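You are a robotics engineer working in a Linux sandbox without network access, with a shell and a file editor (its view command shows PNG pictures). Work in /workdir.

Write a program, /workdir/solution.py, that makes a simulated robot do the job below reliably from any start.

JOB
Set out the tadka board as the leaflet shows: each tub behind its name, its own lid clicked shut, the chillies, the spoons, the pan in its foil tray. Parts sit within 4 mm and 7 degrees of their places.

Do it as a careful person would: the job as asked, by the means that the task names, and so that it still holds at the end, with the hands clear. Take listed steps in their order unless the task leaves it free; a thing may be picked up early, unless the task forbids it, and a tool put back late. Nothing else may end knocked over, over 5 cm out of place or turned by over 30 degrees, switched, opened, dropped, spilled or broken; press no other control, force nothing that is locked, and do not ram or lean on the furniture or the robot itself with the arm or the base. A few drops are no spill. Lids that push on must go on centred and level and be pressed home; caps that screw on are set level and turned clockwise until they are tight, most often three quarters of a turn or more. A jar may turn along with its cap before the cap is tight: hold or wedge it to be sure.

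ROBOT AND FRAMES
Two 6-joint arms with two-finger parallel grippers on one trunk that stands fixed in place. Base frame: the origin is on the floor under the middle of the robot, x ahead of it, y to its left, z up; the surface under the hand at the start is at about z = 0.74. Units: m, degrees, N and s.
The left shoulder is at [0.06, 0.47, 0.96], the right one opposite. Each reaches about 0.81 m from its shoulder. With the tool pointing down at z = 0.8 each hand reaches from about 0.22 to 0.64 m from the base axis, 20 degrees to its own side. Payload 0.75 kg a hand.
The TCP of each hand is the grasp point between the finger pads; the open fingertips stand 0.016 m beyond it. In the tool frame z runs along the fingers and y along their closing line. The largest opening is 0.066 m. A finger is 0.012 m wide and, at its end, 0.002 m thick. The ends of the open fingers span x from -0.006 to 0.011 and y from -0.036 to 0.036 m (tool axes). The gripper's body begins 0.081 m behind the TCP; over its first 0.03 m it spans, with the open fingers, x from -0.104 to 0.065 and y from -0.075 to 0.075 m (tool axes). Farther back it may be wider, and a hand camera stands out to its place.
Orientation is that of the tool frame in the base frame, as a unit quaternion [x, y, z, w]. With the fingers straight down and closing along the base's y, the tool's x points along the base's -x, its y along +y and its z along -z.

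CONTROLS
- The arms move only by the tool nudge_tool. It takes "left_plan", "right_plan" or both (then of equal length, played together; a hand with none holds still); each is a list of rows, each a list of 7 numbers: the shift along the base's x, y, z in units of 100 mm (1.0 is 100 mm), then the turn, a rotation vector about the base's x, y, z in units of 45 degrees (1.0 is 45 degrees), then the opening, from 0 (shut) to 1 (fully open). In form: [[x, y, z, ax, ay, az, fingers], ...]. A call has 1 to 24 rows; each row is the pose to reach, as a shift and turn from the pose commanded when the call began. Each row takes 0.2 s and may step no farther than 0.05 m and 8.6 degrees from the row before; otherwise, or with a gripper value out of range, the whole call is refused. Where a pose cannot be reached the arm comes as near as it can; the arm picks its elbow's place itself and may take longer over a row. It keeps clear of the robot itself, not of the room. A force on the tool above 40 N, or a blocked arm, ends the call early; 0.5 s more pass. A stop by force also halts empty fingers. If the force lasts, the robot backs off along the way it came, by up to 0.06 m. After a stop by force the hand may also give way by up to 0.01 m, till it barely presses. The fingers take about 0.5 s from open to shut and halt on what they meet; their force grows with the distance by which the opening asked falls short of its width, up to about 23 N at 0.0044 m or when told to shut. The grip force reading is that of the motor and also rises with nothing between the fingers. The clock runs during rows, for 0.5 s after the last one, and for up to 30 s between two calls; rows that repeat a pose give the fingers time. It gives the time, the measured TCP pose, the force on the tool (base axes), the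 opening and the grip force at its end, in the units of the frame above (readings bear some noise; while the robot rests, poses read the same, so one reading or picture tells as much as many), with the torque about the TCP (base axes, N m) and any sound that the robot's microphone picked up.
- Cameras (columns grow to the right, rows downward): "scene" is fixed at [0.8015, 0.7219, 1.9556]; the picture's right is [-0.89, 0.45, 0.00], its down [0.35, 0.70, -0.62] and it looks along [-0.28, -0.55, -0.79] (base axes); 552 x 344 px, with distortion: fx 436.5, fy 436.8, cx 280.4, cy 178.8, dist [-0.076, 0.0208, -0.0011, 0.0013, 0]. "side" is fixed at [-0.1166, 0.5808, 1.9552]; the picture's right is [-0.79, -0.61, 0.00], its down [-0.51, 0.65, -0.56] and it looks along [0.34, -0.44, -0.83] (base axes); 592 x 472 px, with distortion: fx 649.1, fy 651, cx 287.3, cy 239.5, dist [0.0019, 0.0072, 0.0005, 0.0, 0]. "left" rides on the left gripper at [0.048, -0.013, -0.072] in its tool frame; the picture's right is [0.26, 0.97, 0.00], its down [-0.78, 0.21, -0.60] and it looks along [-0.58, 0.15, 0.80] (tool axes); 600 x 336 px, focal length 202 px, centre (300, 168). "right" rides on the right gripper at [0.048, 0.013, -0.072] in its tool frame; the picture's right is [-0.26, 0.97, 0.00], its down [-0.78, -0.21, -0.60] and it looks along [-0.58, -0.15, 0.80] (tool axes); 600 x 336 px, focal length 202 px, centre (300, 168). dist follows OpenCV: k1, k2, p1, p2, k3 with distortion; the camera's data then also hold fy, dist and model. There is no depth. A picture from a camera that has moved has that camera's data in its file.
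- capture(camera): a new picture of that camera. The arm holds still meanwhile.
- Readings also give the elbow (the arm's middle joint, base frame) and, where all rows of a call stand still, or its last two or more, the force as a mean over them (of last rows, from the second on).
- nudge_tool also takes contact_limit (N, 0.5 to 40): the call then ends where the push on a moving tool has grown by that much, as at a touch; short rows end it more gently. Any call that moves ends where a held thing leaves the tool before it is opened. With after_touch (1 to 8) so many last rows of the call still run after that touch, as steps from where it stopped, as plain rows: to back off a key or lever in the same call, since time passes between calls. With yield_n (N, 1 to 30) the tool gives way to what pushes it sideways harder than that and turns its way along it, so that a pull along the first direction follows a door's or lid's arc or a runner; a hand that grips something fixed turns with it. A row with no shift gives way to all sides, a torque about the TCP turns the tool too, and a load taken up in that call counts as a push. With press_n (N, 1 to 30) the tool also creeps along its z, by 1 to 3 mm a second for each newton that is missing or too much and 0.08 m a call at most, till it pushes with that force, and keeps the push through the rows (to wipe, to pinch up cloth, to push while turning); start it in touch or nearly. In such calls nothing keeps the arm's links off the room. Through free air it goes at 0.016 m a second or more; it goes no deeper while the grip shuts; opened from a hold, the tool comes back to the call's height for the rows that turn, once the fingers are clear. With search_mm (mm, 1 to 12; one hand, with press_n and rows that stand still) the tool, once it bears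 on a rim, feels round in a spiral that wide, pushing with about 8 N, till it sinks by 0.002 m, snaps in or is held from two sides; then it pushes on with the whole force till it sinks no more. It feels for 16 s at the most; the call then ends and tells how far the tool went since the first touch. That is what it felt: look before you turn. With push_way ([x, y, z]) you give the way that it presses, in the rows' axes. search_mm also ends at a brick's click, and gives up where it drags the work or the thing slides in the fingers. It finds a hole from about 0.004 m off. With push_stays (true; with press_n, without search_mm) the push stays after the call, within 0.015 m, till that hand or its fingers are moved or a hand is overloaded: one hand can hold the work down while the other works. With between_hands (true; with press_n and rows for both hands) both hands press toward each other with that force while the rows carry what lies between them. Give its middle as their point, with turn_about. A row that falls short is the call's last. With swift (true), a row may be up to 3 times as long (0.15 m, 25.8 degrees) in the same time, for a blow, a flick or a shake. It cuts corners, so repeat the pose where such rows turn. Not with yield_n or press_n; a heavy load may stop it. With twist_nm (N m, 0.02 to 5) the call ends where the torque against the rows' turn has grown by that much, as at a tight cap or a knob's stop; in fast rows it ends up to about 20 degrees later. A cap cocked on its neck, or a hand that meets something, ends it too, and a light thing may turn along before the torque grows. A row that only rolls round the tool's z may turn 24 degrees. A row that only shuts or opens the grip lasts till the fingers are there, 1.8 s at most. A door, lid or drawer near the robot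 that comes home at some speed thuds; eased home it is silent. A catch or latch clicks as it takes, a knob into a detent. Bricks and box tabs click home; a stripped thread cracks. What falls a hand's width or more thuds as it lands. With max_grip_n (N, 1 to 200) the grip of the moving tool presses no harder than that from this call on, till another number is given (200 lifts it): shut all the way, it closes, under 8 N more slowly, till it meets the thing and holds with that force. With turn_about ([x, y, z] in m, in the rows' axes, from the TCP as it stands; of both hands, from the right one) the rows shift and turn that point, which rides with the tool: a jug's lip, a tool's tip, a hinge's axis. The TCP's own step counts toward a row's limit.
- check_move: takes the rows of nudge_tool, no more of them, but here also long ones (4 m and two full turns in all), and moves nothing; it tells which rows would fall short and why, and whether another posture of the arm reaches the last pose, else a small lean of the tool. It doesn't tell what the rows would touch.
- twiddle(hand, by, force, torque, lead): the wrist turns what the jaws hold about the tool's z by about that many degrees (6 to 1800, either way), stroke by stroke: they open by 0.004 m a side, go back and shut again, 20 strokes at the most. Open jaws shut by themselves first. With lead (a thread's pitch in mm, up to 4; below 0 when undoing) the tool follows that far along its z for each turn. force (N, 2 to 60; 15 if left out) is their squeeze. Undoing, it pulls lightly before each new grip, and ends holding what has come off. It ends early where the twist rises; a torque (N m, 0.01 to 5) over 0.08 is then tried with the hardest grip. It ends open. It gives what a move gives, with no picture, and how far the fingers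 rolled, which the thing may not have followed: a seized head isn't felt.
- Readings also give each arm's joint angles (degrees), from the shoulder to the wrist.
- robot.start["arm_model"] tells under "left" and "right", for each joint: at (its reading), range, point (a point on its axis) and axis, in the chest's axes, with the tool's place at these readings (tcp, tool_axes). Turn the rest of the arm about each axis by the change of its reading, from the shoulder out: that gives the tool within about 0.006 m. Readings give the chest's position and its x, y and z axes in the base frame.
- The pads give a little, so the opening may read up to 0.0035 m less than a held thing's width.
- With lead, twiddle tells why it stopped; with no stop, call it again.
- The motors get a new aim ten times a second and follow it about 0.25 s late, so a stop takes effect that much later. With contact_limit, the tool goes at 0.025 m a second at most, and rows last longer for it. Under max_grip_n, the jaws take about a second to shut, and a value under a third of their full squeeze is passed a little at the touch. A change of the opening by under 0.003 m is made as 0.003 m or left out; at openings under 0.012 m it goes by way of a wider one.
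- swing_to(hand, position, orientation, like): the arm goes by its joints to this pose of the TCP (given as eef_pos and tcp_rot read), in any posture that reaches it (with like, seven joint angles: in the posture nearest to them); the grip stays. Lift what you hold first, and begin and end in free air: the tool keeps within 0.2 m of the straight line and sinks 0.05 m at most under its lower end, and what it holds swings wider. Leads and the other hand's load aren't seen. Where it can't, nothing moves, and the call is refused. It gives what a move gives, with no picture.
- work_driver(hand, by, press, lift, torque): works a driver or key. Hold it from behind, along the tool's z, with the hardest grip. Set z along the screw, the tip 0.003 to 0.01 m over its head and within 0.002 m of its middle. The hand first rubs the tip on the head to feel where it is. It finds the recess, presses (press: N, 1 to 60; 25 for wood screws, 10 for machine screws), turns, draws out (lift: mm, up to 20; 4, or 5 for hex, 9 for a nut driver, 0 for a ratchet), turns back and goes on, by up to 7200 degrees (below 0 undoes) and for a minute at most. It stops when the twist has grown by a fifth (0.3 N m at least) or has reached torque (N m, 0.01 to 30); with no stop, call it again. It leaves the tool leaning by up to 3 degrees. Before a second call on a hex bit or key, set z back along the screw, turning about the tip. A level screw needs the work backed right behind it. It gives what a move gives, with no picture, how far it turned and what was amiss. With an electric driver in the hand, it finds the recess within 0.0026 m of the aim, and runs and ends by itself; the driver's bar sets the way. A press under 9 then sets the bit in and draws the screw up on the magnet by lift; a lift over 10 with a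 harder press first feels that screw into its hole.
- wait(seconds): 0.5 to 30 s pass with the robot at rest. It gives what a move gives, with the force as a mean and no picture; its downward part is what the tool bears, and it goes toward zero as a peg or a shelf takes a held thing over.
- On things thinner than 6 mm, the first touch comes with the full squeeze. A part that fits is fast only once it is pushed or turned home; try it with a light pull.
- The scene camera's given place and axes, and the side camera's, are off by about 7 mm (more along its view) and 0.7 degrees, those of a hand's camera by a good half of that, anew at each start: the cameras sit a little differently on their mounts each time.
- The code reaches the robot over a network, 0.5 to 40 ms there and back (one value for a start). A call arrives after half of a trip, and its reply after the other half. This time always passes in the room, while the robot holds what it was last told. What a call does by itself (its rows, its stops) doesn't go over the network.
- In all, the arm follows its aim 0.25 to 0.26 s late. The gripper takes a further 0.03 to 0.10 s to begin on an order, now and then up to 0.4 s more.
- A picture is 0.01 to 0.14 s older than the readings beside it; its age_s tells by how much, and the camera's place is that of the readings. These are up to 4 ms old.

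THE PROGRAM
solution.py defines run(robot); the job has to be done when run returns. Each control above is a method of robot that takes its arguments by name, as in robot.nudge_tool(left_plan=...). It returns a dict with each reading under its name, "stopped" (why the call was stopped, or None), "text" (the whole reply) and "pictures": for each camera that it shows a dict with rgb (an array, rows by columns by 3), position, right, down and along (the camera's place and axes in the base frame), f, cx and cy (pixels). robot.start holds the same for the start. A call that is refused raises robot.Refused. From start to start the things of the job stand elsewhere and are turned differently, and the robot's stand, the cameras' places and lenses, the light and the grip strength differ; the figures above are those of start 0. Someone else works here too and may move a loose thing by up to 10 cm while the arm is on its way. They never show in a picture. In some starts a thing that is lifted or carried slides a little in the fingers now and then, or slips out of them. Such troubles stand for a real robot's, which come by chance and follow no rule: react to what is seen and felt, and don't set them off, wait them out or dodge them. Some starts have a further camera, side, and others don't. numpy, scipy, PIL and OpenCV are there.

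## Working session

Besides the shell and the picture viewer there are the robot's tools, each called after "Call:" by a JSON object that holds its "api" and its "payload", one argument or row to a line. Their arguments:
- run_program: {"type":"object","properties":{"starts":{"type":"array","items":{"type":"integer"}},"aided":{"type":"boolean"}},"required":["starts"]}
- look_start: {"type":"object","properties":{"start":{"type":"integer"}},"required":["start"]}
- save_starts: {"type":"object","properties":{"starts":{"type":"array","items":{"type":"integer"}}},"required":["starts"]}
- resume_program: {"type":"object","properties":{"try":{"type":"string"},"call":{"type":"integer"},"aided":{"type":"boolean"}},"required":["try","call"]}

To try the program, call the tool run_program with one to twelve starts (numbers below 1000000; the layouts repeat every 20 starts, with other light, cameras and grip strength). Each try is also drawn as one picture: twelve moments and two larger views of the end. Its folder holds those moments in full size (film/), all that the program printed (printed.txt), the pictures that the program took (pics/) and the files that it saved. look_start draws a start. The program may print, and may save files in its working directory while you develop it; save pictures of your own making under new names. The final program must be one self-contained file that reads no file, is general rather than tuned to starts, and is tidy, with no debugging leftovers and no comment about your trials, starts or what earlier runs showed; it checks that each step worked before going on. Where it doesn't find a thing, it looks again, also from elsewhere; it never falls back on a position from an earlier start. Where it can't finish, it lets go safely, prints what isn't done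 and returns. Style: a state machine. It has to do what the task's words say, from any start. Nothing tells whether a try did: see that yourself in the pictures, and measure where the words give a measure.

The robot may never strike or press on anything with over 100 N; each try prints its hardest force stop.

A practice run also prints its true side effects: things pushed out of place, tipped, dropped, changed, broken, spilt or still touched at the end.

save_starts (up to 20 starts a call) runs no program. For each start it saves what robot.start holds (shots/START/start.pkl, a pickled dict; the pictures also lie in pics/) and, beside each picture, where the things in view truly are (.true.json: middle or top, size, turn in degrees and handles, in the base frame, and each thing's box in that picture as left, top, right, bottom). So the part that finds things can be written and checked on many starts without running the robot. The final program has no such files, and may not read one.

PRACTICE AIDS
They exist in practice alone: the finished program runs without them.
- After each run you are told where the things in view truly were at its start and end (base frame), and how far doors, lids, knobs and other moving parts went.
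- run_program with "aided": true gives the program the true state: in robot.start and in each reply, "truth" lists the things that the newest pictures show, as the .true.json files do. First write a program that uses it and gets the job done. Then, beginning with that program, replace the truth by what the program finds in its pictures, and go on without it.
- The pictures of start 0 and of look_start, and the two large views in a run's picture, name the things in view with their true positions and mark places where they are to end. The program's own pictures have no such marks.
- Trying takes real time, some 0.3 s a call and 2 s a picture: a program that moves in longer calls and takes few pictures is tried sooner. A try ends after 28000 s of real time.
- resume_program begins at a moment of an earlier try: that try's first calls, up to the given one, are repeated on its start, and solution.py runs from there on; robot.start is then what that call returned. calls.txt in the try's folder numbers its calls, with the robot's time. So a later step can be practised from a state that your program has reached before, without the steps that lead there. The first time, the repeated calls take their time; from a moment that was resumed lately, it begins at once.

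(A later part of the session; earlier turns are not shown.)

Call:
{"api": "resume_program", "payload": {
  "try": "015_start41",
  "call": 215,
  "aided": true
}}

```text
start 41: the program ran to its end; ended at 859 s after 338 calls; force stops 0; side effects: none; picture: runs/054_start41/film.png
truly, at the start (base frame, m): tadka board middle [0.483, 0.03, 0.771], turned -87.0 degrees; ghee tub middle [0.607, -0.195, 0.773], turned -90.0 degrees; hing tub middle [0.527, -0.195, 0.773], turned -90.0 degrees; cumin tub middle [0.607, -0.355, 0.773], turned -90.0 degrees; mustard tub middle [0.527, -0.275, 0.773], turned -90.0 degrees; garlic tub middle [0.539, -0.364, 0.773], turned 158.0 degrees; turmeric tub middle [0.596, -0.288, 0.773], turned 118.0 degrees; large ghee spoon middle [0.609, 0.313, 0.818], turned -92.0 degrees; medium cumin spoon middle [0.61, 0.417, 0.811], turned -92.0 degrees; small hing spoon middle [0.606, 0.366, 0.806], turned -92.0 degrees; foil drip tray middle [0.505, 0.426, 0.762], turned -92.0 degrees; black tadka pan middle [0.377, 0.386, 0.77], turned -84.0 degrees; whole chilli middle [0.433, 0.294, 0.755], turned -101.0 degrees; whole chilli middle [0.485, 0.291, 0.755], turned -92.0 degrees; whole chilli middle [0.538, 0.289, 0.755], turned -83.0 degrees; yellow lid middle [0.367, -0.275, 0.755], turned 90.0 degrees
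truly, at the end (base frame, m): tadka board middle [0.402, 0.005, 0.771], turned -89.0 degrees; ghee tub middle [0.607, -0.195, 0.773], turned -90.0 degrees; hing tub middle [0.527, -0.195, 0.773], turned -90.0 degrees; cumin tub middle [0.416, -0.032, 0.776], turned -94.0 degrees; mustard tub middle [0.527, -0.275, 0.773], turned -90.0 degrees; garlic tub middle [0.539, -0.364, 0.773], turned 157.0 degrees; turmeric tub middle [0.613, -0.263, 0.773], turned 119.0 degrees; large ghee spoon middle [0.609, 0.313, 0.818], turned -92.0 degrees; medium cumin spoon middle [0.61, 0.417, 0.811], turned -92.0 degrees; small hing spoon middle [0.605, 0.366, 0.806], turned -92.0 degrees; foil drip tray middle [0.345, 0.083, 0.775], turned 92.0 degrees; black tadka pan middle [0.377, 0.386, 0.77], turned -84.0 degrees; whole chilli middle [0.454, 0.037, 0.774], turned 1.0 degrees; whole chilli middle [0.485, 0.291, 0.755], turned -92.0 degrees; whole chilli middle [0.538, 0.289, 0.755], turned -83.0 degrees; yellow lid middle [0.367, -0.275, 0.755], turned 90.0 degrees
```

```bash
cd /workdir/dev; ./lg.sh 054 | grep -v -E "refit|GRASP|head"
```

```text
  nip 4.2/0.1 4.2/0.2 4.8/0.0 4.5/0.1 3.9/0.4 3.9/0.9 3.9/1.0 3.9/0.1 3.6/0.9 3.6/2.5
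  w 3.6 g 2.5
  near 272 left in-hand 3 -3 -5 26/2 y257
  lower [0. 0.] -> 0.7 r[0.1 0.4 0.8] s[ 0.6  1.6 -0.3] [4.0, -3.7, -2.6]
    10/10 y258 g2 | 12/11 y255 g3 | 7/7 y255 g4 | 6/5 y258 g5 | 6/6 y254 g3 | 8/7 y270 g1 | 9/9 y252 g2 | 8/8 y269 g2 | 8/8 y268 g1
  RESULT (270, 0.7, 0, 1.5, 1) 51 8/8 y268
  nip 3.9/0.1 3.9/0.1 3.6/0.2 3.6/0.0 3.0/1.7 3.9/0.5 3.9/0.0 3.3/0.6 3.6/0.1 3.0/1.1 3.0/2.2 2.7/2.7
  w 3.0 g 3.0
  lower [0. 0.] -> -0.1 r[0.2 0.2 0. ] s[-1.1 -0.5 -1.1] [-1.1, -0.1, 3.1]
  nip 3.6/0.0 3.0/0.1 2.7/1.8 3.0/0.1 2.7/2.7 3.3/0.6 3.0/0.5 2.7/4.0
  w 2.7 g 3.4
  near 183 left in-hand 3 1 -0 31/6 y192
  lower [0. 0.] -> 2.7 r[-0.1 -0.1 -0.3] s[ 1.3 -1.   1.7] [4.6, -3.9, -1.7]
    10/6 y192 g3 | 9/7 y192 g4 | 8/4 y192 g5 | 8/5 y181 g5 | 7/6 y197 g6 | 7/7 y182 g5 | 9/8 y203 g4 | 8/8 y181 g3 | 8/7 y183 g4
  RESULT (180, 0.7, 0, 1.5, -1) 139 7/7 y184
  nip 4.5/0.4 4.8/0.2 4.2/2.5 4.5/0.2 4.5/0.9 4.8/0.8 4.2/0.9 4.5/0.6 4.2/0.5 4.5/0.5 4.2/2.0 4.2/0.2 4.5/0.0 3.9/2.7
  w 4.2 g 3.7
  lower [0. 0.] -> -0.4 r[ 0.1  0.1 -0.1] s[-0.4  0.2 -1.4] [-1.9, 0.2, 2.6]
  nip 3.9/0.0 4.2/0.4 4.2/0.4 4.5/0.0 4.5/0.0 3.6/2.6 3.9/1.2 3.9/1.9 4.2/1.7 4.2/0.1 4.5/0.0 3.6/1.4 3.6/1.8 3.6/1.7 3.3/2.8
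  w 3.6 g 3.3
  near 274 left in-hand 2 -2 -6 26/2 y167
  lower [0. 0.] -> -1.5 r[0.1 0.  0.3] s[ 0.7  2.  -2.5] [3.3, -4.0, -2.7]
    8/8 y167 g2 | 12/12 y165 g4 | 9/6 y166 g4 | 10/10 y179 g5 | 14/14 y163 g4 | 9/9 y182 g4 | 9/8 y161 g2 | 8/8 y180 g4 | 8/7 y177 g1
  RESULT (270, 1.5, -2, 2, 1) 246 6/6 y177
  nip 4.8/0.2 5.4/0.1 4.5/0.1 4.2/0.0 3.0/0.1 2.7/1.7 3.6/0.1 3.0/1.2 3.6/0.6 3.0/0.3 2.7/1.5 3.6/0.2 2.7/2.5
  w 3.0 g 3.1
  !! Setback it has slipped out
RECOVER foil tray #282 t751
  LOST foil tray
FIND foil tray #285 t754
  search foil tray None 
  missing ['foil tray'] cpu 3
FIND foil tray #292 t769
  search foil tray [ 792. -508.  742.] tilt 0
  missing [] cpu 5
  !! Setback no grasp will do
RECOVER foil tray #338 t858
  !! Setback no grasp will do
RECOVER foil tray #338 t858
  !! Setback no grasp will do
RECOVER foil tray #338 t858
  !! Setback no grasp will do
RECOVER foil tray #338 t858
real 473s
```

```bash
cd /workdir; ls exp; grep -l -E "push_down|press_n" exp/x*.py exp/m*.py; for r in runs/0[1-4]*; do [ -f $r/log.txt ] && echo $r $(grep -c "  push" $r/log.txt) $(grep -c -i "foil" $r/log.txt); done | tr '\n' ';'
```

```text
cal1.py
close1.py
common.py
m1.py
m2.py
res.py
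res_015.py
stair.py
survey1.py
x1.py
x2.py
x3.py
x4.py
x5.py
x6.py
x7.py
x8.py
x9.py
runs/011_start0 0 0;runs/012_start0 0 4;runs/013_start40 0 0;runs/014_start40 9 25;runs/015_start41 3 9;runs/016_start41 0 0;runs/017_start41 0 17;runs/018_start41 0 6;runs/019_start41 0 64;runs/020_start41 0 15;runs/021_start41 5 7;runs/022_start41 4 8;runs/023_start41 0 5;runs/024_start41 5 45;runs/025_start41 0 117;runs/026_start41 0 80;runs/027_start41 0 3;runs/028_start41 0 3;runs/030_start41 0 28;runs/031_start41 0 47;runs/032_start41 0 105;runs/033_start41 0 0;runs/034_start41 0 0;runs/035_start41 0 0;runs/036_start41 0 55;runs/037_start41 0 12;runs/038_start41 0 43;runs/039_start41 0 0;runs/040_start41 0 0;runs/041_start41 0 10;runs/042_start41 0 51;runs/043_start41 0 5;runs/044_start41 0 5;runs/045_start41 0 5;runs/046_start41 0 5;runs/047_start41 0 0;runs/048_start41 0 61;runs/049_start41 0 0;# NOTES (my working memory)
```

```bash
cd /workdir; for r in 021 022 024; do echo == $r; grep -E -A1 -B2 "  push" runs/${r}_start41/log.txt | cut -c1-170; done; cat dev/fo20.py | head -30
```

```text
== 021
  RESULT placed (array([-1.6, -0.9,  5. ]), 5)
  RESULT touch (array([-0.6, -0.9,  4. ]), 5) r[-0.1 -0.1  0.1] s[ 0.4 -1.   5.7] [-1.3, 3.9, 11.4]
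  push 2 r[-0.  -0.1 -0.1] s[ 0.2 -0.8 -0. ] [0.4, -0.7, 7.1] 
  RESULT push 2 (array([-0.6, -0.9,  3. ]), 4) r[-0.  -0.1 -0.1] s[ 0.2 -0.8  5.7] [0.4, -0.7, 7.1]
  push 4 r[ 0.  -0.  -0.2] s[ 0.  -0.7 -0.1] [1.1, -2.3, 8.8] 
  RESULT push 4 (array([-0.6, -0.9,  3. ]), 4) r[ 0.  -0.  -0.2] s[ 0.  -0.7  5.6] [1.1, -2.3, 8.8]
  RESULT wiggle 4 (array([-0.6, -0.9,  3. ]), 4) r[ 0.4  0.1 -0.3] s[-1.2 -0.3  5.5] [1.6, -1.9, 12.2]
  push 6 r[ 0.3 -0.1 -0.4] s[-1.2 -0.1 -0. ] [0.2, -1.1, 12.8] 
  RESULT push 6 (array([-0.6, -0.9,  3. ]), 4) r[ 0.3 -0.1 -0.4] s[-1.2 -0.1  5.5] [0.2, -1.1, 12.8]
  push 8 r[ 0.3 -0.1 -0.4] s[-1.2 -0.   0. ] [0.4, -2.6, 13.1] 
  RESULT push 8 (array([-1.6, -0.9,  3. ]), 4) r[ 0.3 -0.1 -0.4] s[-1.2 -0.   5.5] [0.4, -2.6, 13.1]
  RESULT wiggle 8 (array([-1.6, -0.9,  3. ]), 4) r[ 0.3  0.1 -0.8] s[-3.2 -0.5  5.3] [-0.2, -1.9, 15.4]
  push 11 r[ 0.3  0.1 -0.8] s[-3.1 -0.4 -0. ] [1.0, -2.4, 18.6] 
  RESULT push 11 (array([-1.6, -0.9,  3. ]), 4) r[ 0.3  0.1 -0.8] s[-3.1 -0.4  5.3] [1.0, -2.4, 18.6]
== 022
  refit foil tray p8 ok 0.63/222 0.63/222 change r[ 0.7  1.6 -0. ] s[-0.9 -0.1  3.3] miss r[-1.6  0.7 -0. ] s[ 0.1 -0.9  3.3] 
  RESULT touch (array([-1.5, -0.9,  5. ]), 5) r[-0.  -0.1  0.1] s[0.2 0.1 6.1] [-0.1, 0.9, 3.8]
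  push 2 r[ 0.  -0.4  0.1] s[ 0.5  0.6 -0.7] [-0.3, -1.2, 3.9] 
  RESULT push 2 (array([-1.5, -0.9,  4. ]), 5) r[ 0.  -0.4  0.1] s[0.5 0.6 5.4] [-0.3, -1.2, 3.9]
  push 4 r[ 0.2 -0.4 -0.1] s[ 0.6  1.2 -0.3] [-1.5, 1.5, 8.8] 
  RESULT push 4 (array([-1.5, -0.9,  4. ]), 5) r[ 0.2 -0.4 -0.1] s[0.6 1.2 5.1] [-1.5, 1.5, 8.8]
  push 6 r[ 0.3 -0.5 -0.3] s[ 0.9  1.2 -0.2] [-0.4, 1.7, 12.3] 
  RESULT push 6 (array([-1.5, -0.9,  4. ]), 5) r[ 0.3 -0.5 -0.3] s[0.9 1.2 4.9] [-0.4, 1.7, 12.3]
  RESULT wiggle 6 (array([-1.5, -0.9,  3. ]), 5) r[ 0.7 -0.3 -0.9] s[-2.3  1.1  4.4] [-3.5, 3.9, 15.2]
  push 9 r[ 0.5 -0.3 -0.9] s[-2.   1.  -0.3] [-3.4, 4.0, 19.3] 
  RESULT push 9 (array([-1.5, -0.9,  3. ]), 6) r[ 0.5 -0.3 -0.9] s[-2.   1.   4.1] [-3.4, 4.0, 19.3]
== 024
  refit foil tray p8 ok 0.80/255 change r[-1.5 -6.5  0. ] s[ 2.9 -2.8  7. ] miss r[ 6.5 -1.6  0. ] s[2.8 2.9 7. ] 
  RESULT 120 touch (array([ 1.5, -1. ,  8. ]), 8) z 1.8 8.9
  push 3 r[-0.  -0.   0.1] s[-0.2  0.   1.6] [-1.4, 3.2, 15.1] 
  RESULT 120 push (array([ 1.5, -1. ,  8. ]), 9) z 1.6 15.1
  RESULT 210 touch (array([ 1.5, -1. ,  6. ]), 7) z 2.7 9.5
  push 3 r[-0.3 -0.2 -0.1] s[ 0.3 -0.1  2.6] [0.0, 0.6, 11.4] 
  RESULT 210 push (array([ 1.5, -1. ,  6. ]), 7) z 2.6 11.4
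  RESULT 300 touch (array([ 0.5, -1. ,  5. ]), 5) z 4.4 7.5
  push 3 r[-0.  -0.3  0.3] s[1.4 1.2 1.2] [0.7, 0.2, 8.9] 
  RESULT 300 push (array([ 0.5, -1. ,  6. ]), 6) z 1.2 8.9
--
  refit foil tray p16 ok 0.70/220 change r[ 1.5  2.5 -0. ] s[-1.4 -1.2  2.8] miss r[ -3.1  -0.8 -90. ] s[ 1.2 -1.4  2.8] 
  RESULT 120 touch (array([ 0.7, -0. ,  5. ]), 6) z 3.5 1.6
  push 3 r[-0.4 -0.1  0.1] s[-0.  -1.   1.1] [1.7, -1.9, 10.4] 
  RESULT 120 push (array([-0.3,  1. ,  6. ]), 7) z 1.1 10.4
  RESULT 210 touch (array([ 0.7, -0. ,  4. ]), 4) z 6.4 4.1
  push 3 r[-0.1 -0.2  0. ] s[ 0.1 -0.3  1.5] [-2.6, 2.3, 13.5] 
  RESULT 210 push (array([-0.3, -0. ,  0. ]), 1) z 1.5 13.5
from util import *
import sys
run=os.path.basename(glob.glob(f'../runs/{sys.argv[1]}*')[0]); R,L,F=rec(run); B=None
a0,a1=int(sys.argv[2]),int(sys.argv[3])
for k,(n,a,r) in enumerate(L):
    B=truth_of(r,'board') or B; t=truth_of(r,'foil')
    if a0<=k<=a1 and n=='nudge_tool':
        h='left' if 'left_plan' in a else 'right'
        e=[x for x in R if x['call']<=k and x['hand']==h and 'tool' in x][-1]
        rd=[x[2] for x in L[:e['call']+1] if h+'_eef_pos' in x[2]][-1]
        corr=e['tool']@inverse(read_tool(h,rd)); T=inverse(e['board'])@corr@read_tool(h,r)
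        tip=apply(T,FINGERTIP)/MM-[-73,-60,-13]
        c=None if not t else (apply(inverse(e['board']),t['centre'])/MM-[-73,-60,0])
        near=unit(tip*(1,1,0)); tg=np.cross(UP,near)
        if tip[2]<float((sys.argv+[30])[4]) and norm(tip[:2])<float((sys.argv+[0,80,80])[5]): print(k,'%.1f %.0f %.1f'%(norm(tip[:2]),math.atan2(tip[1],tip[0])/DEG,tip[2]),'T%.0f'%(math.asin(abs(T[:3,1]@near)/(T[:3,1]@near)*-T[2,1])/DEG),round(r[h+'_gripper_width']*1000,1),r[h+'_grip_force'],'| %.1f %.1f %.0f'%(c@near,c@tg,c[2]),'t%d'%t['tilt'],'y%d'%((t['yaw']-yaw_of(e['board'])/DEG)%60),(r['stopped'] or '')[:1])
```

```bash
cd /workdir; cat src/50_plan.py
```

```text
# ----------------------------------------------------------------------------------------------
# Planning: which hand takes a thing by which grasp, and along which way it goes.
# ----------------------------------------------------------------------------------------------
STANDOFF = 0.05


def room_at(tools, points, needs, solids):
    """For each tool pose, the least spare room between these points of the tool and the solids."""
    world = points @ np.swapaxes(tools[:, :3, :3], 1, 2) + tools[:, None, :3, 3]
    low, high = world.min((0, 1)), world.max((0, 1))
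    near = [solid for solid in solids
            if norm(np.clip(solid.place[:3, 3], low, high) - solid.place[:3, 3]) < norm(solid.size) + 0.03]
    return (clearance(world, near) - needs).min(1)


def freedom(arm, tools):
    """From 0 (not at all) to 1, how freely the arm reaches these poses and those just above and behind."""
    stages = np.array([tools, backed(tools, STANDOFF), raised(tools, 0.06)])
    least = slack(arm.joints(stages)).min(0)
    return np.minimum(1, least / (25 * DEG)) * (least > LEAST_SLACK) * (tools[..., 2, 2] < -0.35)


def ease(arm, tools, gape, supports, obstacles, wanted=True):
    """From 0 (impossible) to 1, how easily the arm takes or leaves something at each of these poses."""
    scores = freedom(arm, tools) * wanted
    able = np.flatnonzero(scores)
    if len(able):
        tools, gripper = tools[able], gripper_points(gape)
        room = np.min([room_at(stage, *gripper, obstacles) for stage in (tools, backed(tools, 0.02), raised(tools, 0.03))]
                      + [room_at(backed(tools, STANDOFF), *gripper_points(FULL_OPENING), obstacles)], 0)
        clear = (room > 0) & (room_at(tools, *gripper, supports) > 0)
        scores[able] *= clear * np.minimum(1, 0.3 + room / (10 * MM))
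    return scores


def route(arm, start, target, solids, width, load=()):
    """The corners of the lowest clear way to the target, or None. load: points that the tool carries."""
    points, needs = gripper_points(width)
    sags = [2 * MM + 0.1 * norm(point - FINGERTIP) for point in load]
    points, needs = np.vstack([points, *load]), np.r_[needs, sags]
    for height in min(start[2, 3], target[2, 3]) + np.arange(0, 0.25, 0.01):
        first, last = (raised(tool, max(0.0, height - tool[2, 3])) for tool in (start, target))
        middle = between(arm.hand, first, last, 0.5)
        outward = unit((middle[:3, 3] - shoulder(arm.hand)) * (1, 1, 0))
        for detour in [[]] + [[shifted(middle, outward * step)] for step in (0.05, -0.05, 0.1, -0.1, 0.16, -0.16)]:
            corners = [start, first, *detour, last, target]
            if arm.can_follow(steps_along(arm.hand, corners, 0.03)):
                level = np.array([first, *steps_along(arm.hand, corners[1:-1], 0.02)])
                if room_at(level, points, needs, solids).min() > 7 * MM:
                    return [corner for before, corner in zip(corners, corners[1:])
                            if norm(twist_between(before, corner)) > 2 * MM] or [target]
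                break
    return None


def viewpoint(point, heading, lean, distance):
    """The tool's pose from which the camera sees the point just below the fingertips."""
    rotation = tool_rotation(heading, lean)
    return pose(point - rotation @ (CAMERA + distance * rot_y(-22 * DEG) @ UP), rotation)


@dataclass
class Transfer:
    """One hand's way with a part, between two places that are given in the board's frame."""
    arm: Arm
    grasp: np.ndarray
    origin: np.ndarray
    target: np.ndarray


class Planner:
    """Finds the easiest way for a part to its goal, by way of another place if one grasp won't do."""
    GOOD = 0.25

    def __init__(self, scene, arms, part):
        self.scene, self.arms, self.part = scene, arms, part
        self.supports, self.obstacles = scene.supports(), scene.obstacles(part, part.base)

    def eases(self, place, wanted=(True, True)):
        return np.array([ease(arm, place @ self.part.tools, self.part.gape, self.supports, self.obstacles, want)
                         for arm, want in zip(self.arms, wanted)])

    def final_eases(self, goal, wanted=(True, True)):
        """A tight part is held at the board's left or front edge, with room to turn it."""
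        part, goal = self.part, raised(goal, max(0.0, self.part.drop))
        if not part.tight:
            return self.eases(goal, wanted)
        sides = (inverse(self.scene.board.place) @ goal)[:2, :2] @ unit(part.tools[:, :2] @ np.r_[FINGERTIP, 1]).T
        wanted = [want & (sides.min(0) < -0.99) for want in wanted]
        return np.min([self.eases(goal @ pose(rotation=rot_z(side * part.TWIST * DEG)), wanted) for side in (-1, 1)], 0)

    def joined(self, first, second):
        return np.minimum(first, second) ** 0.7 * np.maximum(first, second) ** 0.3 * self.part.liking

    def turns_of(self, place, count):
        return [spun(place, k * 2 * math.pi / count, apply(place, self.part.middle)) for k in range(count)]

    def goals(self):
        goal = self.scene.board.place @ self.part.goal
        return self.turns_of(goal, 24 if self.part.tight else 8) if self.part.any_yaw else [goal]

    def stations(self):
        """Places where the part could be set down to take it anew."""
        part = self.part
        if isinstance(part, RoundPart):
            return self.turns_of(part.place, 12)[1:] + (self.turns_of(self.goals()[0], 12) if not part.any_yaw else [])
        rest = min(part.rests, key=lambda rest: norm(rest.attitude[2, :3] - part.place[2, :3]))
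        if rest.hidden > 0:
            return []
        places = [pose(apply(mat.place, (x, y, 9 * MM))) @ rest.attitude for mat in self.scene.mats
                  if mat.place is not None for x in np.arange(-2, 3) * 0.045 for y in np.arange(-2, 3) * 0.03]
        return [place for spot in places if clearance(apply(spot, part.middle), self.obstacles) > 0.03
                for place in self.turns_of(spot, 12) if self.has_room(place)]

    def has_room(self, place):
        points = apply(place, self.part.load)
        under = points * (1, 1, 0) + UP * (MAT_TOP - 1 * MM)
        return clearance(points, self.obstacles).min() > 12 * MM and clearance(under, self.supports[2:]).max() < 0

    def options(self):
        """Pairs of a target and how well each arm's grasps serve on the way by it."""
        here = self.eases(self.part.place)
        liked = here * self.part.liking
        wanted = liked > 0.5 * liked.max() if self.part.any_yaw else here > 0
        options = [(goal, self.joined(here, self.final_eases(goal, wanted))) for goal in self.goals()]
        if max(scores.max() for _, scores in options) < self.GOOD:
            ends = np.max([self.final_eases(goal) for goal in self.goals()], 0)
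            for station in self.stations():
                there = self.eases(station, (here > 0) | (ends > 0))
                options.append((station, 0.5 * np.minimum(self.joined(here, there), self.joined(there, ends).max())))
        return options

    def plan(self):
        options, part = self.options(), self.part
        scores = np.array([scores for _, scores in options])
        for flat in np.argsort(-scores, axis=None)[:30]:
            option, hand, grasp = np.unravel_index(flat, scores.shape)
            arm, tool, target = self.arms[hand], part.tools[grasp], options[option][0]
            if scores.flat[flat] > 0 and route(arm, part.place @ tool, target @ tool, self.supports + self.obstacles,
                                               part.girth, apply(inverse(tool), part.load)):
                to_board = inverse(self.scene.board.place)
                return Transfer(arm, tool, to_board @ part.place, to_board @ target)
        return None
```

```bash
cd /workdir; python3 - <<'E'
s=open('exp/x9.py').read()
s=s.replace("""    try: return _lw(s,nudge)
    finally: del arm.move; _log('   ',' | '.join(out))""","""    try:
        for k,p in enumerate(_INS):
            _P_[:]=p
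            if k: mv(s.above(),stride=.008,free=False); out.append('up '+_ft(s))
            r=_lw(s,nudge); _log('   ',p,' | '.join(out)); out.clear()
        return 0.
    finally: del arm.move""")
s=s.replace("out.append('%s g%.0f'%(_ft(s),arm.grip))","out.append(_ft(s).split()[0])")
s=s.replace("_PS=[(270,.7,0,1.5,1),(180,.7,0,1.5,-1),(270,1.5,-2,2,1),(180,1.5,-2,2,-1),(270,.7,-3,0,1),(180,.7,-3,0,-1)]","_PS=[(315,),(135,),(315,),(135,)]\n_INS=[(.5,0,1.5,1),(.5,0,5,-1),(0,-3,3,1)]; _P_=list(_INS[0])")
s=s.replace("_,pull,pitch,h,sg=_PS[_N[0]]","pull,pitch,h,sg=_P_")
s=s.replace("for k,z in enumerate((6,6,5,4,3))]","for k,z in enumerate((6,6,5,4,3,2))]")
s=s.replace("_MAX=750","_MAX=700")
s=s.replace("if s.tries[State.RECOVER]<5","if s.tries[State.RECOVER]<3")
s+="\nJob.find=lambda s: State.END\n"
open('exp/x10.py','w').write(s)
E
python3 dev/build.py dev/trace.py exp/res.py exp/x10.py; wc -l solution.py
```

```text
2482 solution.py
```

Call:
{"api": "resume_program", "payload": {
  "try": "015_start41",
  "call": 215,
  "aided": true
}}

```text
start 41: the program ran to its end; ended at 359 s after 6 calls; force stops 0; side effects: none; picture: runs/055_start41/film.png
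truly, at the start (base frame, m): tadka board middle [0.483, 0.03, 0.771], turned -87.0 degrees; ghee tub middle [0.607, -0.195, 0.773], turned -90.0 degrees; hing tub middle [0.527, -0.195, 0.773], turned -90.0 degrees; cumin tub middle [0.607, -0.355, 0.773], turned -90.0 degrees; mustard tub middle [0.527, -0.275, 0.773], turned -90.0 degrees; garlic tub middle [0.539, -0.364, 0.773], turned 158.0 degrees; turmeric tub middle [0.596, -0.288, 0.773], turned 118.0 degrees; large ghee spoon middle [0.609, 0.313, 0.818], turned -92.0 degrees; medium cumin spoon middle [0.61, 0.417, 0.811], turned -92.0 degrees; small hing spoon middle [0.606, 0.366, 0.806], turned -92.0 degrees; foil drip tray middle [0.505, 0.426, 0.762], turned -92.0 degrees; black tadka pan middle [0.377, 0.386, 0.77], turned -84.0 degrees; whole chilli middle [0.433, 0.294, 0.755], turned -101.0 degrees; whole chilli middle [0.485, 0.291, 0.755], turned -92.0 degrees; whole chilli middle [0.538, 0.289, 0.755], turned -83.0 degrees; yellow lid middle [0.367, -0.275, 0.755], turned 90.0 degrees
truly, at the end (base frame, m): tadka board middle [0.408, 0.003, 0.771], turned -90.0 degrees; ghee tub middle [0.607, -0.195, 0.773], turned -90.0 degrees; hing tub middle [0.527, -0.195, 0.773], turned -90.0 degrees; cumin tub middle [0.422, -0.034, 0.776], turned -94.0 degrees; mustard tub middle [0.527, -0.275, 0.773], turned -90.0 degrees; garlic tub middle [0.539, -0.364, 0.773], turned 157.0 degrees; turmeric tub middle [0.613, -0.263, 0.773], turned 119.0 degrees; large ghee spoon middle [0.609, 0.313, 0.818], turned -92.0 degrees; medium cumin spoon middle [0.61, 0.417, 0.811], turned -92.0 degrees; small hing spoon middle [0.605, 0.366, 0.806], turned -92.0 degrees; foil drip tray middle [0.505,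 0.426, 0.762], turned -92.0 degrees; black tadka pan middle [0.377, 0.386, 0.77], turned -84.0 degrees; whole chilli middle [0.46, 0.035, 0.774], turned 0.0 degrees; whole chilli middle [0.485, 0.291, 0.755], turned -92.0 degrees; whole chilli middle [0.538, 0.289, 0.755], turned -83.0 degrees; yellow lid middle [0.367, -0.275, 0.755], turned 90.0 degrees
```

```bash
cd /workdir/dev; ./lg.sh 055 | grep -v -E "refit|GRASP|head|lower"
```

```text
  !! Setback no grasp will do
RECOVER foil tray #0 t349
  !! Setback no grasp will do
RECOVER foil tray #3 t354
  !! Setback no grasp will do
RECOVER foil tray #6 t359
real 11s
```

```bash
cd /workdir/dev; python3 - <<'E'
from ed import sub
sub('50_','''        """A tight part is held at the board's left or front edge, with room to turn it."""''','''        """A tight part is held at one of the sides that it asks for, with room to turn it."""''')
sub('50_','''wanted = [want & (sides.min(0) < -0.99) for want in wanted]''','''wanted = [want & ((bearings(np.radians(part.HELD_AT))[:, :2] @ sides).max(0) > 0.99) for want in wanted]''')
sub('26_','''    TWIST = 15
''','''    HELD_AT, TWIST = (135, 315), 15
''')
s=open('../exp/x10.py').read()
a=s.index('_fe=Planner'); b=s.index('def _check')
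s=s[:a]+"Foil.HELD_AT=_PS[0]\n"+s[b:]
s=s.replace("    _N[0]+=not _BACK[0]\n","    _N[0]+=not _BACK[0]; Foil.HELD_AT=_PS[_N[0]]\n")
open('../exp/x10.py','w').write(s)
E
cd ..; python3 dev/build.py dev/trace.py exp/res.py exp/x10.py; wc -l solution.py
```

```text
2478 solution.py
```

Call:
{"api": "resume_program", "payload": {
  "try": "015_start41",
  "call": 215,
  "aided": true
}}

```text
start 41: the program ran to its end; ended at 1205 s after 531 calls; force stops 0; side effects: none; picture: runs/056_start41/film.png
truly, at the start (base frame, m): tadka board middle [0.483, 0.03, 0.771], turned -87.0 degrees; ghee tub middle [0.607, -0.195, 0.773], turned -90.0 degrees; hing tub middle [0.527, -0.195, 0.773], turned -90.0 degrees; cumin tub middle [0.607, -0.355, 0.773], turned -90.0 degrees; mustard tub middle [0.527, -0.275, 0.773], turned -90.0 degrees; garlic tub middle [0.539, -0.364, 0.773], turned 158.0 degrees; turmeric tub middle [0.596, -0.288, 0.773], turned 118.0 degrees; large ghee spoon middle [0.609, 0.313, 0.818], turned -92.0 degrees; medium cumin spoon middle [0.61, 0.417, 0.811], turned -92.0 degrees; small hing spoon middle [0.606, 0.366, 0.806], turned -92.0 degrees; foil drip tray middle [0.505, 0.426, 0.762], turned -92.0 degrees; black tadka pan middle [0.377, 0.386, 0.77], turned -84.0 degrees; whole chilli middle [0.433, 0.294, 0.755], turned -101.0 degrees; whole chilli middle [0.485, 0.291, 0.755], turned -92.0 degrees; whole chilli middle [0.538, 0.289, 0.755], turned -83.0 degrees; yellow lid middle [0.367, -0.275, 0.755], turned 90.0 degrees
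truly, at the end (base frame, m): tadka board middle [0.412, 0.005, 0.771], turned -90.0 degrees; ghee tub middle [0.607, -0.195, 0.773], turned -90.0 degrees; hing tub middle [0.527, -0.195, 0.773], turned -90.0 degrees; cumin tub middle [0.424, -0.032, 0.776], turned -95.0 degrees; mustard tub middle [0.527, -0.275, 0.773], turned -90.0 degrees; garlic tub middle [0.539, -0.364, 0.773], turned 157.0 degrees; turmeric tub middle [0.613, -0.263, 0.773], turned 119.0 degrees; large ghee spoon middle [0.608, 0.313, 0.818], turned -92.0 degrees; medium cumin spoon middle [0.61, 0.417, 0.811], turned -92.0 degrees; small hing spoon middle [0.605, 0.366, 0.806], turned -92.0 degrees; foil drip tray middle [0.351, 0.077, 0.766], turned 58.0 degrees; black tadka pan middle [0.377, 0.386, 0.77], turned -84.0 degrees; whole chilli middle [0.464, 0.037, 0.774], turned 0.0 degrees; whole chilli middle [0.485, 0.291, 0.755], turned -92.0 degrees; whole chilli middle [0.538, 0.289, 0.755], turned -83.0 degrees; yellow lid middle [0.367, -0.275, 0.755], turned 90.0 degrees
```

```bash
cd /workdir/dev; ./lg.sh 056 | grep -v -E "refit|GRASP|head|lower"
```

```text
  nip 4.2/0.1 4.2/0.1 4.5/0.1 4.2/0.1 4.2/0.1 4.5/0.0 4.8/0.1 4.8/0.1 3.3/0.0 3.0/0.6 2.7/2.9
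  w 3.0 g 2.9
  near 318 left in-hand 1 0 -3 28/4 y11
    (0.5, 0, 1.5, 1) 8/8 | 9/8 | 8/7 | 7/7 | 7/6 | 7/6 | 7/7 | 10/3 | 9/5 | 10/5
    (0.5, 0, 5, -1) up 35/6 y11 | 17/6 | 19/6 | 12/3 | 12/3 | 14/1 | 12/3 | 13/2 | 12/3 | 14/1 | 8/6
    (0, -3, 3, 1) up 36/7 y11 | 15/7 | 18/7 | 8/8 | 8/7 | 7/7 | 8/8 | 8/8 | 9/8 | 8/7 | 11/6
  RESULT (315,) 84 7/6 y19
  nip 4.2/2.8 4.5/0.8 4.8/0.5 4.5/0.5 3.9/1.3 4.2/0.5 4.2/0.4 4.5/0.1 3.9/0.3 4.2/0.2 4.5/0.1 3.6/1.7 4.5/0.6 3.6/0.4 3.3/1.8 3.6/2.1 3.6/0.4 3.3/3.4
  w 3.3 g 2.6
  nip 4.2/0.3 4.5/0.4 4.5/0.1 4.2/0.1 5.1/0.1 4.2/0.7 4.5/0.2 4.8/0.0 4.2/0.0 4.5/0.0 3.6/1.0 3.6/0.9 3.3/1.6 3.3/1.5 3.3/1.9 3.0/1.7 2.7/2.1
  w 3.0 g 3.2
  near 131 left in-hand 3 -5 -2 29/3 y259
    (0.5, 0, 1.5, 1) 10/9 | 10/8 | 8/8 | 7/6 | 7/7 | 7/7 | 7/6 | 9/8 | 7/6 | 7/7
    (0.5, 0, 5, -1) up 31/7 y259 | 13/7 | 17/8 | 11/8 | 9/6 | 11/9 | 12/9 | 12/11 | 9/8 | 11/10 | 8/8
    (0, -3, 3, 1) up 33/8 y259 | 11/8 | 15/9 | 8/8 | 7/7 | 7/7 | 8/7 | 8/7 | 8/7 | 7/6 | 9/8
  RESULT (135,) 232 8/7 y266
  nip 3.9/0.0 3.9/0.1 3.6/0.4 4.2/0.0 3.3/1.2 3.0/1.7 2.7/2.2 3.3/0.2 3.0/0.8 3.6/0.1 3.3/0.1 3.0/1.4 3.3/0.1 2.7/3.0
  w 2.7 g 2.5
  nip 4.5/0.1 5.1/0.0 3.9/0.5 3.3/0.1 2.7/0.3 2.7/2.7 3.3/0.3 2.7/0.9 3.3/0.2 2.7/2.4 3.3/0.1 2.7/0.2 3.3/0.0 2.7/1.1 2.7/0.8 2.7/2.9
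  w 2.7 g 3.3
  near 316 left in-hand 4 1 -2 30/6 y258
    (0.5, 0, 1.5, 1) 8/8 | 8/8 | 7/6 | 6/6 | 6/6 | 7/6 | 6/6 | 6/6 | 7/6 | 9/6
    (0.5, 0, 5, -1) up 33/8 y258 | 17/8 | 18/8 | 12/6 | 13/7 | 14/5 | 13/6 | 14/4 | 13/5 | 13/4 | 11/4
    (0, -3, 3, 1) up 40/7 y258 | 18/7 | 20/7 | 10/6 | 12/6 | 10/5 | 13/6 | 10/5 | 12/6 | 10/6 | 13/4
  RESULT (315,) 371 7/6 y267
  nip 4.5/0.7 5.4/0.6 4.8/0.1 3.9/0.1 3.3/0.6 3.0/1.1 3.9/0.0 3.3/0.4 3.3/1.0 3.3/0.2 3.0/0.1 2.7/2.5
  w 3.0 g 3.4
  nip 5.1/0.4 3.9/0.1 3.9/0.0 3.6/0.1 2.7/0.5 2.4/3.3
  w 2.7 g 3.6
  near 135 left in-hand 6 2 -0 32/6 y146
    (0.5, 0, 1.5, 1) 8/7 | 7/7 | 1/1 | 1/1 | 5/1 | 1/1 | 3/1 | 1/0 | 3/2 | 3/2
    (0.5, 0, 5, -1) up 30/6 y146 | 11/6 | 13/7 | 6/5 | 8/6 | 7/6 | 7/4 | 5/5 | 5/2 | 2/1 | 4/2
  near 135 left in-hand 6 -0 -0 31/8 y147
    (0.5, 0, 1.5, 1) 9/8 | 9/8 | 6/5 | 4/3 | 2/1 | 1/1 | 2/1 | 2/1 | 3/2 | 1/0
    (0.5, 0, 5, -1) up 27/6 y146 | 13/7 | 12/7 | 7/6 | 4/3 | 3/1 | 5/2 | 2/1 | 5/2 | 1/0 | 2/2
    (0, -3, 3, 1) up 27/5 y146 | 10/9 | 11/6 | 4/3 | 1/1 | 3/2 | 1/1 | 3/3 | 2/2 | 3/3 | 1/0
  RESULT (135,) 530 1/1 y148
real 861s
```

```bash
cd /workdir/dev; cat > n5.py <<'E'
from util import *
import sys
run=os.path.basename(glob.glob(f'../runs/{sys.argv[1]}*')[0]); R,L,F=rec(run); last=None
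for k,(n,a,r) in enumerate(L):
    t=truth_of(r,'foil')
    if t and t['tilt']<1:
        s=(tuple(np.round(np.array(t['size'])*1000,1)),round(t['yaw']),round(t['centre'][2]*1000))
        if s!=last: print(k,*s[0],s[1:],end=' ; ')
        last=s
print(); print(t)
E
python3 n5.py 056; python3 n5.py 053; cat fo12.py | head -20
```

```text
0 122.0 122.0 27.0 (-92, 762) ; 28 122.0 122.0 27.0 (-93, 762) ; 142 122.0 122.0 27.0 (-31, 763) ; 143 122.0 122.0 27.0 (-32, 762) ; 163 122.0 122.0 27.0 (-31, 762) ; 175 122.0 122.0 27.0 (-30, 762) ; 177 122.0 122.0 27.0 (-29, 763) ; 178 122.0 122.0 27.0 (-29, 762) ; 181 122.0 122.0 27.0 (-29, 763) ; 182 122.0 122.0 27.0 (-29, 762) ; 183 122.0 122.0 27.0 (-28, 763) ; 184 122.0 122.0 27.0 (-28, 762) ; 185 122.0 122.0 27.0 (-26, 763) ; 279 122.0 122.0 27.0 (-131, 763) ; 280 122.0 122.0 27.0 (-131, 762) ; 305 122.0 122.0 27.0 (-131, 763) ; 306 122.0 122.0 27.0 (-131, 762) ; 313 122.0 122.0 27.0 (-131, 763) ; 314 122.0 122.0 27.0 (-131, 762) ; 415 122.0 122.0 27.0 (-139, 762) ; 458 122.0 122.0 27.0 (66, 766) ; 497 122.0 122.0 27.0 (63, 766) ; 512 122.0 122.0 27.0 (68, 766) ; 527 122.0 122.0 27.0 (64, 766) ; 
{'name': 'foil drip tray', 'centre': [0.351, 0.077, 0.766], 'size': [0.122, 0.122, 0.027], 'yaw': 58.0, 'tilt': 1, 'foot_top_z': [0.752, 0.781]}
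0 122.0 122.0 27.0 (-92, 762) ; 18 122.0 122.0 27.0 (-92, 763) ; 32 122.0 122.0 27.0 (172, 765) ; 33 122.0 122.0 27.0 (168, 766) ; 34 122.0 122.0 27.0 (165, 766) ; 35 122.0 122.0 27.0 (166, 766) ; 36 122.0 122.0 27.0 (175, 766) ; 37 122.0 122.0 27.0 (169, 766) ; 38 122.0 122.0 27.0 (166, 766) ; 39 122.0 122.0 27.0 (167, 766) ; 40 122.0 122.0 27.0 (174, 766) ; 42 122.0 122.0 27.0 (170, 766) ; 52 122.0 122.0 27.0 (169, 766) ; 53 122.0 122.0 27.0 (170, 766) ; 62 122.0 122.0 27.0 (-124, 762) ; 73 122.0 122.0 27.0 (-121, 763) ; 74 122.0 122.0 27.0 (-121, 762) ; 75 122.0 122.0 27.0 (-121, 763) ; 76 122.0 122.0 27.0 (-121, 762) ; 77 122.0 122.0 27.0 (-119, 763) ; 96 122.0 122.0 27.0 (40, 768) ; 99 122.0 122.0 27.0 (23, 766) ; 
{'name': 'foil drip tray', 'centre': [0.346, 0.076, 0.766], 'size': [0.122, 0.122, 0.027], 'yaw': 23.0, 'tilt': 0, 'foot_top_z': [0.752, 0.779]}
from util import *
import re,sys
run=os.path.basename(glob.glob(f'../runs/{sys.argv[1]}*')[0]); R,L,F=rec(run); ims=[]
G=[k for k,(n,a,r) in enumerate(L) if n=='nudge_tool' and 'max_grip_n' in a]
for gi,(g0,g1) in enumerate(zip([0]+G,G+[10**6])):
    V=[]
    for n,r in enumerate(R,1):
        if g0<r['call']<g1 and r['held'] is None and 'camera' in r and r['part']=='foil tray' and r['places']['foil tray'] is not None: V.append(vw(run,n))
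    if not V: continue
    if len(V)>6: V=V[-6:]
    t=truth_of(L[V[-1].r['call']][2],'foil'); B=None
    for k in range(V[-1].r['call'],0,-1):
        B=B or truth_of(L[k][2],'board')
    if t['tilt']>1: print(gi,'tilted');continue
    P=pose(np.array(t['centre'])-[0,0,.0135]); 
    if B and gi: P=V[-1].r['board']@inverse(board_truth([B]))@P; P[:3,:3]=np.eye(3)
    def items(x):
        T=pose(P[:3,3]+x[:3]*MM,from_rotvec(np.r_[x[3:5]*DEG,0]))
        o=Outline(PALE).arc((0,0,27.6*MM),60.2*MM,120); a=np.arctan2(o.points[:,1],o.points[:,0])
        o.points[:,:2]*=((x[5]+x[6]*np.cos(2*a)+x[7]*np.sin(2*a))/60.2)[:,None]
```

```bash
cd /workdir/dev; sed -n 20,40p fo12.py; python3 fo12.py 056
```

```text
        o.points[:,:2]*=((x[5]+x[6]*np.cos(2*a)+x[7]*np.sin(2*a))/60.2)[:,None]
        return [(v,o.placed(T),None) for v in V]
    best=None
    for R0 in (54,56,58,60.5):
        x,sd=refine_shape(items,[0,0,0,0,0,R0,0,0],[2,2,1.5,1,1,2,2,2],reaches=(4,3,2,1.5),quiet=True)
        sc=np.mean(np.concatenate([(abs(find_edges(v,o,1.5)[0])<.8)[v.shows(v.project(o.points))] for v,o,_ in items(x)]))
        if best is None or sc>best[0]: best=(sc,x)
    sc,x=best
    r=L[g0][2] if g0 else None; h='left' if g0 and 'left_plan' in L[g0][1] else 'right'
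    T=tool_at(snap(run,0).calibration,h,L[g0][2]) if g0 else np.eye(4); tg=truth_of(L[g0][2],'foil')
    ax=yaw_of(pose(rotation=T[:3,:3]@rot_z(math.pi/2)))/DEG-(tg['yaw'] if tg else 0)
    print(gi,len(V),f"R {x[5]:.1f} e {math.hypot(x[6],x[7]):.1f} minor {(math.atan2(x[7],x[6])/2/DEG+90-t['yaw'])%180:.0f} dz {x[2]:.1f} sc {sc:.2f} gripaxis {ax%180:.0f}")
0 3 R 60.0 e 0.4 minor 85 dz 0.5 sc 0.80 gripaxis 2
12 tilted
31 2 R 60.6 e 1.9 minor 41 dz -1.2 sc 0.52 gripaxis 143
49 tilted
64 2 R 60.2 e 0.4 minor 157 dz -0.2 sc 0.74 gripaxis 174
81 tilted
94 2 R 58.8 e 0.6 minor 46 dz 0.6 sc 0.60 gripaxis 9
101 1 R 58.9 e 0.3 minor 91 dz 0.3 sc 0.68 gripaxis 167
```

```bash
cd /workdir/dev; for r in 050 051 053 054 041 040; do echo == $r; python3 fo12.py $r 2>&1 | tail -8; done
```

```text
== 050
0 3 R 60.0 e 0.1 minor 97 dz 0.3 sc 0.72 gripaxis 2
== 051
0 3 R 59.9 e 0.4 minor 95 dz 0.2 sc 0.73 gripaxis 2
10 tilted
20 6 R 60.7 e 0.2 minor 63 dz -0.6 sc 0.80 gripaxis 90
32 6 R 60.6 e 0.1 minor 50 dz -0.8 sc 0.81 gripaxis 81
39 3 R 60.1 e 0.2 minor 118 dz -0.6 sc 0.82 gripaxis 136
== 053
0 3 R 60.1 e 0.2 minor 115 dz 0.2 sc 0.76 gripaxis 2
6 2 R 60.4 e 0.2 minor 40 dz -0.6 sc 0.85 gripaxis 16
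9 2 R 59.8 e 0.5 minor 173 dz -0.5 sc 0.62 gripaxis 172
15 1 R 59.7 e 0.2 minor 84 dz -0.2 sc 0.53 gripaxis 62
== 054
0 3 R 60.2 e 0.2 minor 158 dz -0.1 sc 0.75 gripaxis 2
11 tilted
24 2 R 60.3 e 0.4 minor 21 dz -0.4 sc 0.72 gripaxis 103
33 tilted
48 2 R 61.0 e 0.3 minor 13 dz -0.2 sc 0.72 gripaxis 6
64 tilted
== 041
0 tilted
== 040
0 6 R 61.4 e 0.4 minor 144 dz -0.7 sc 0.66 gripaxis 61
```

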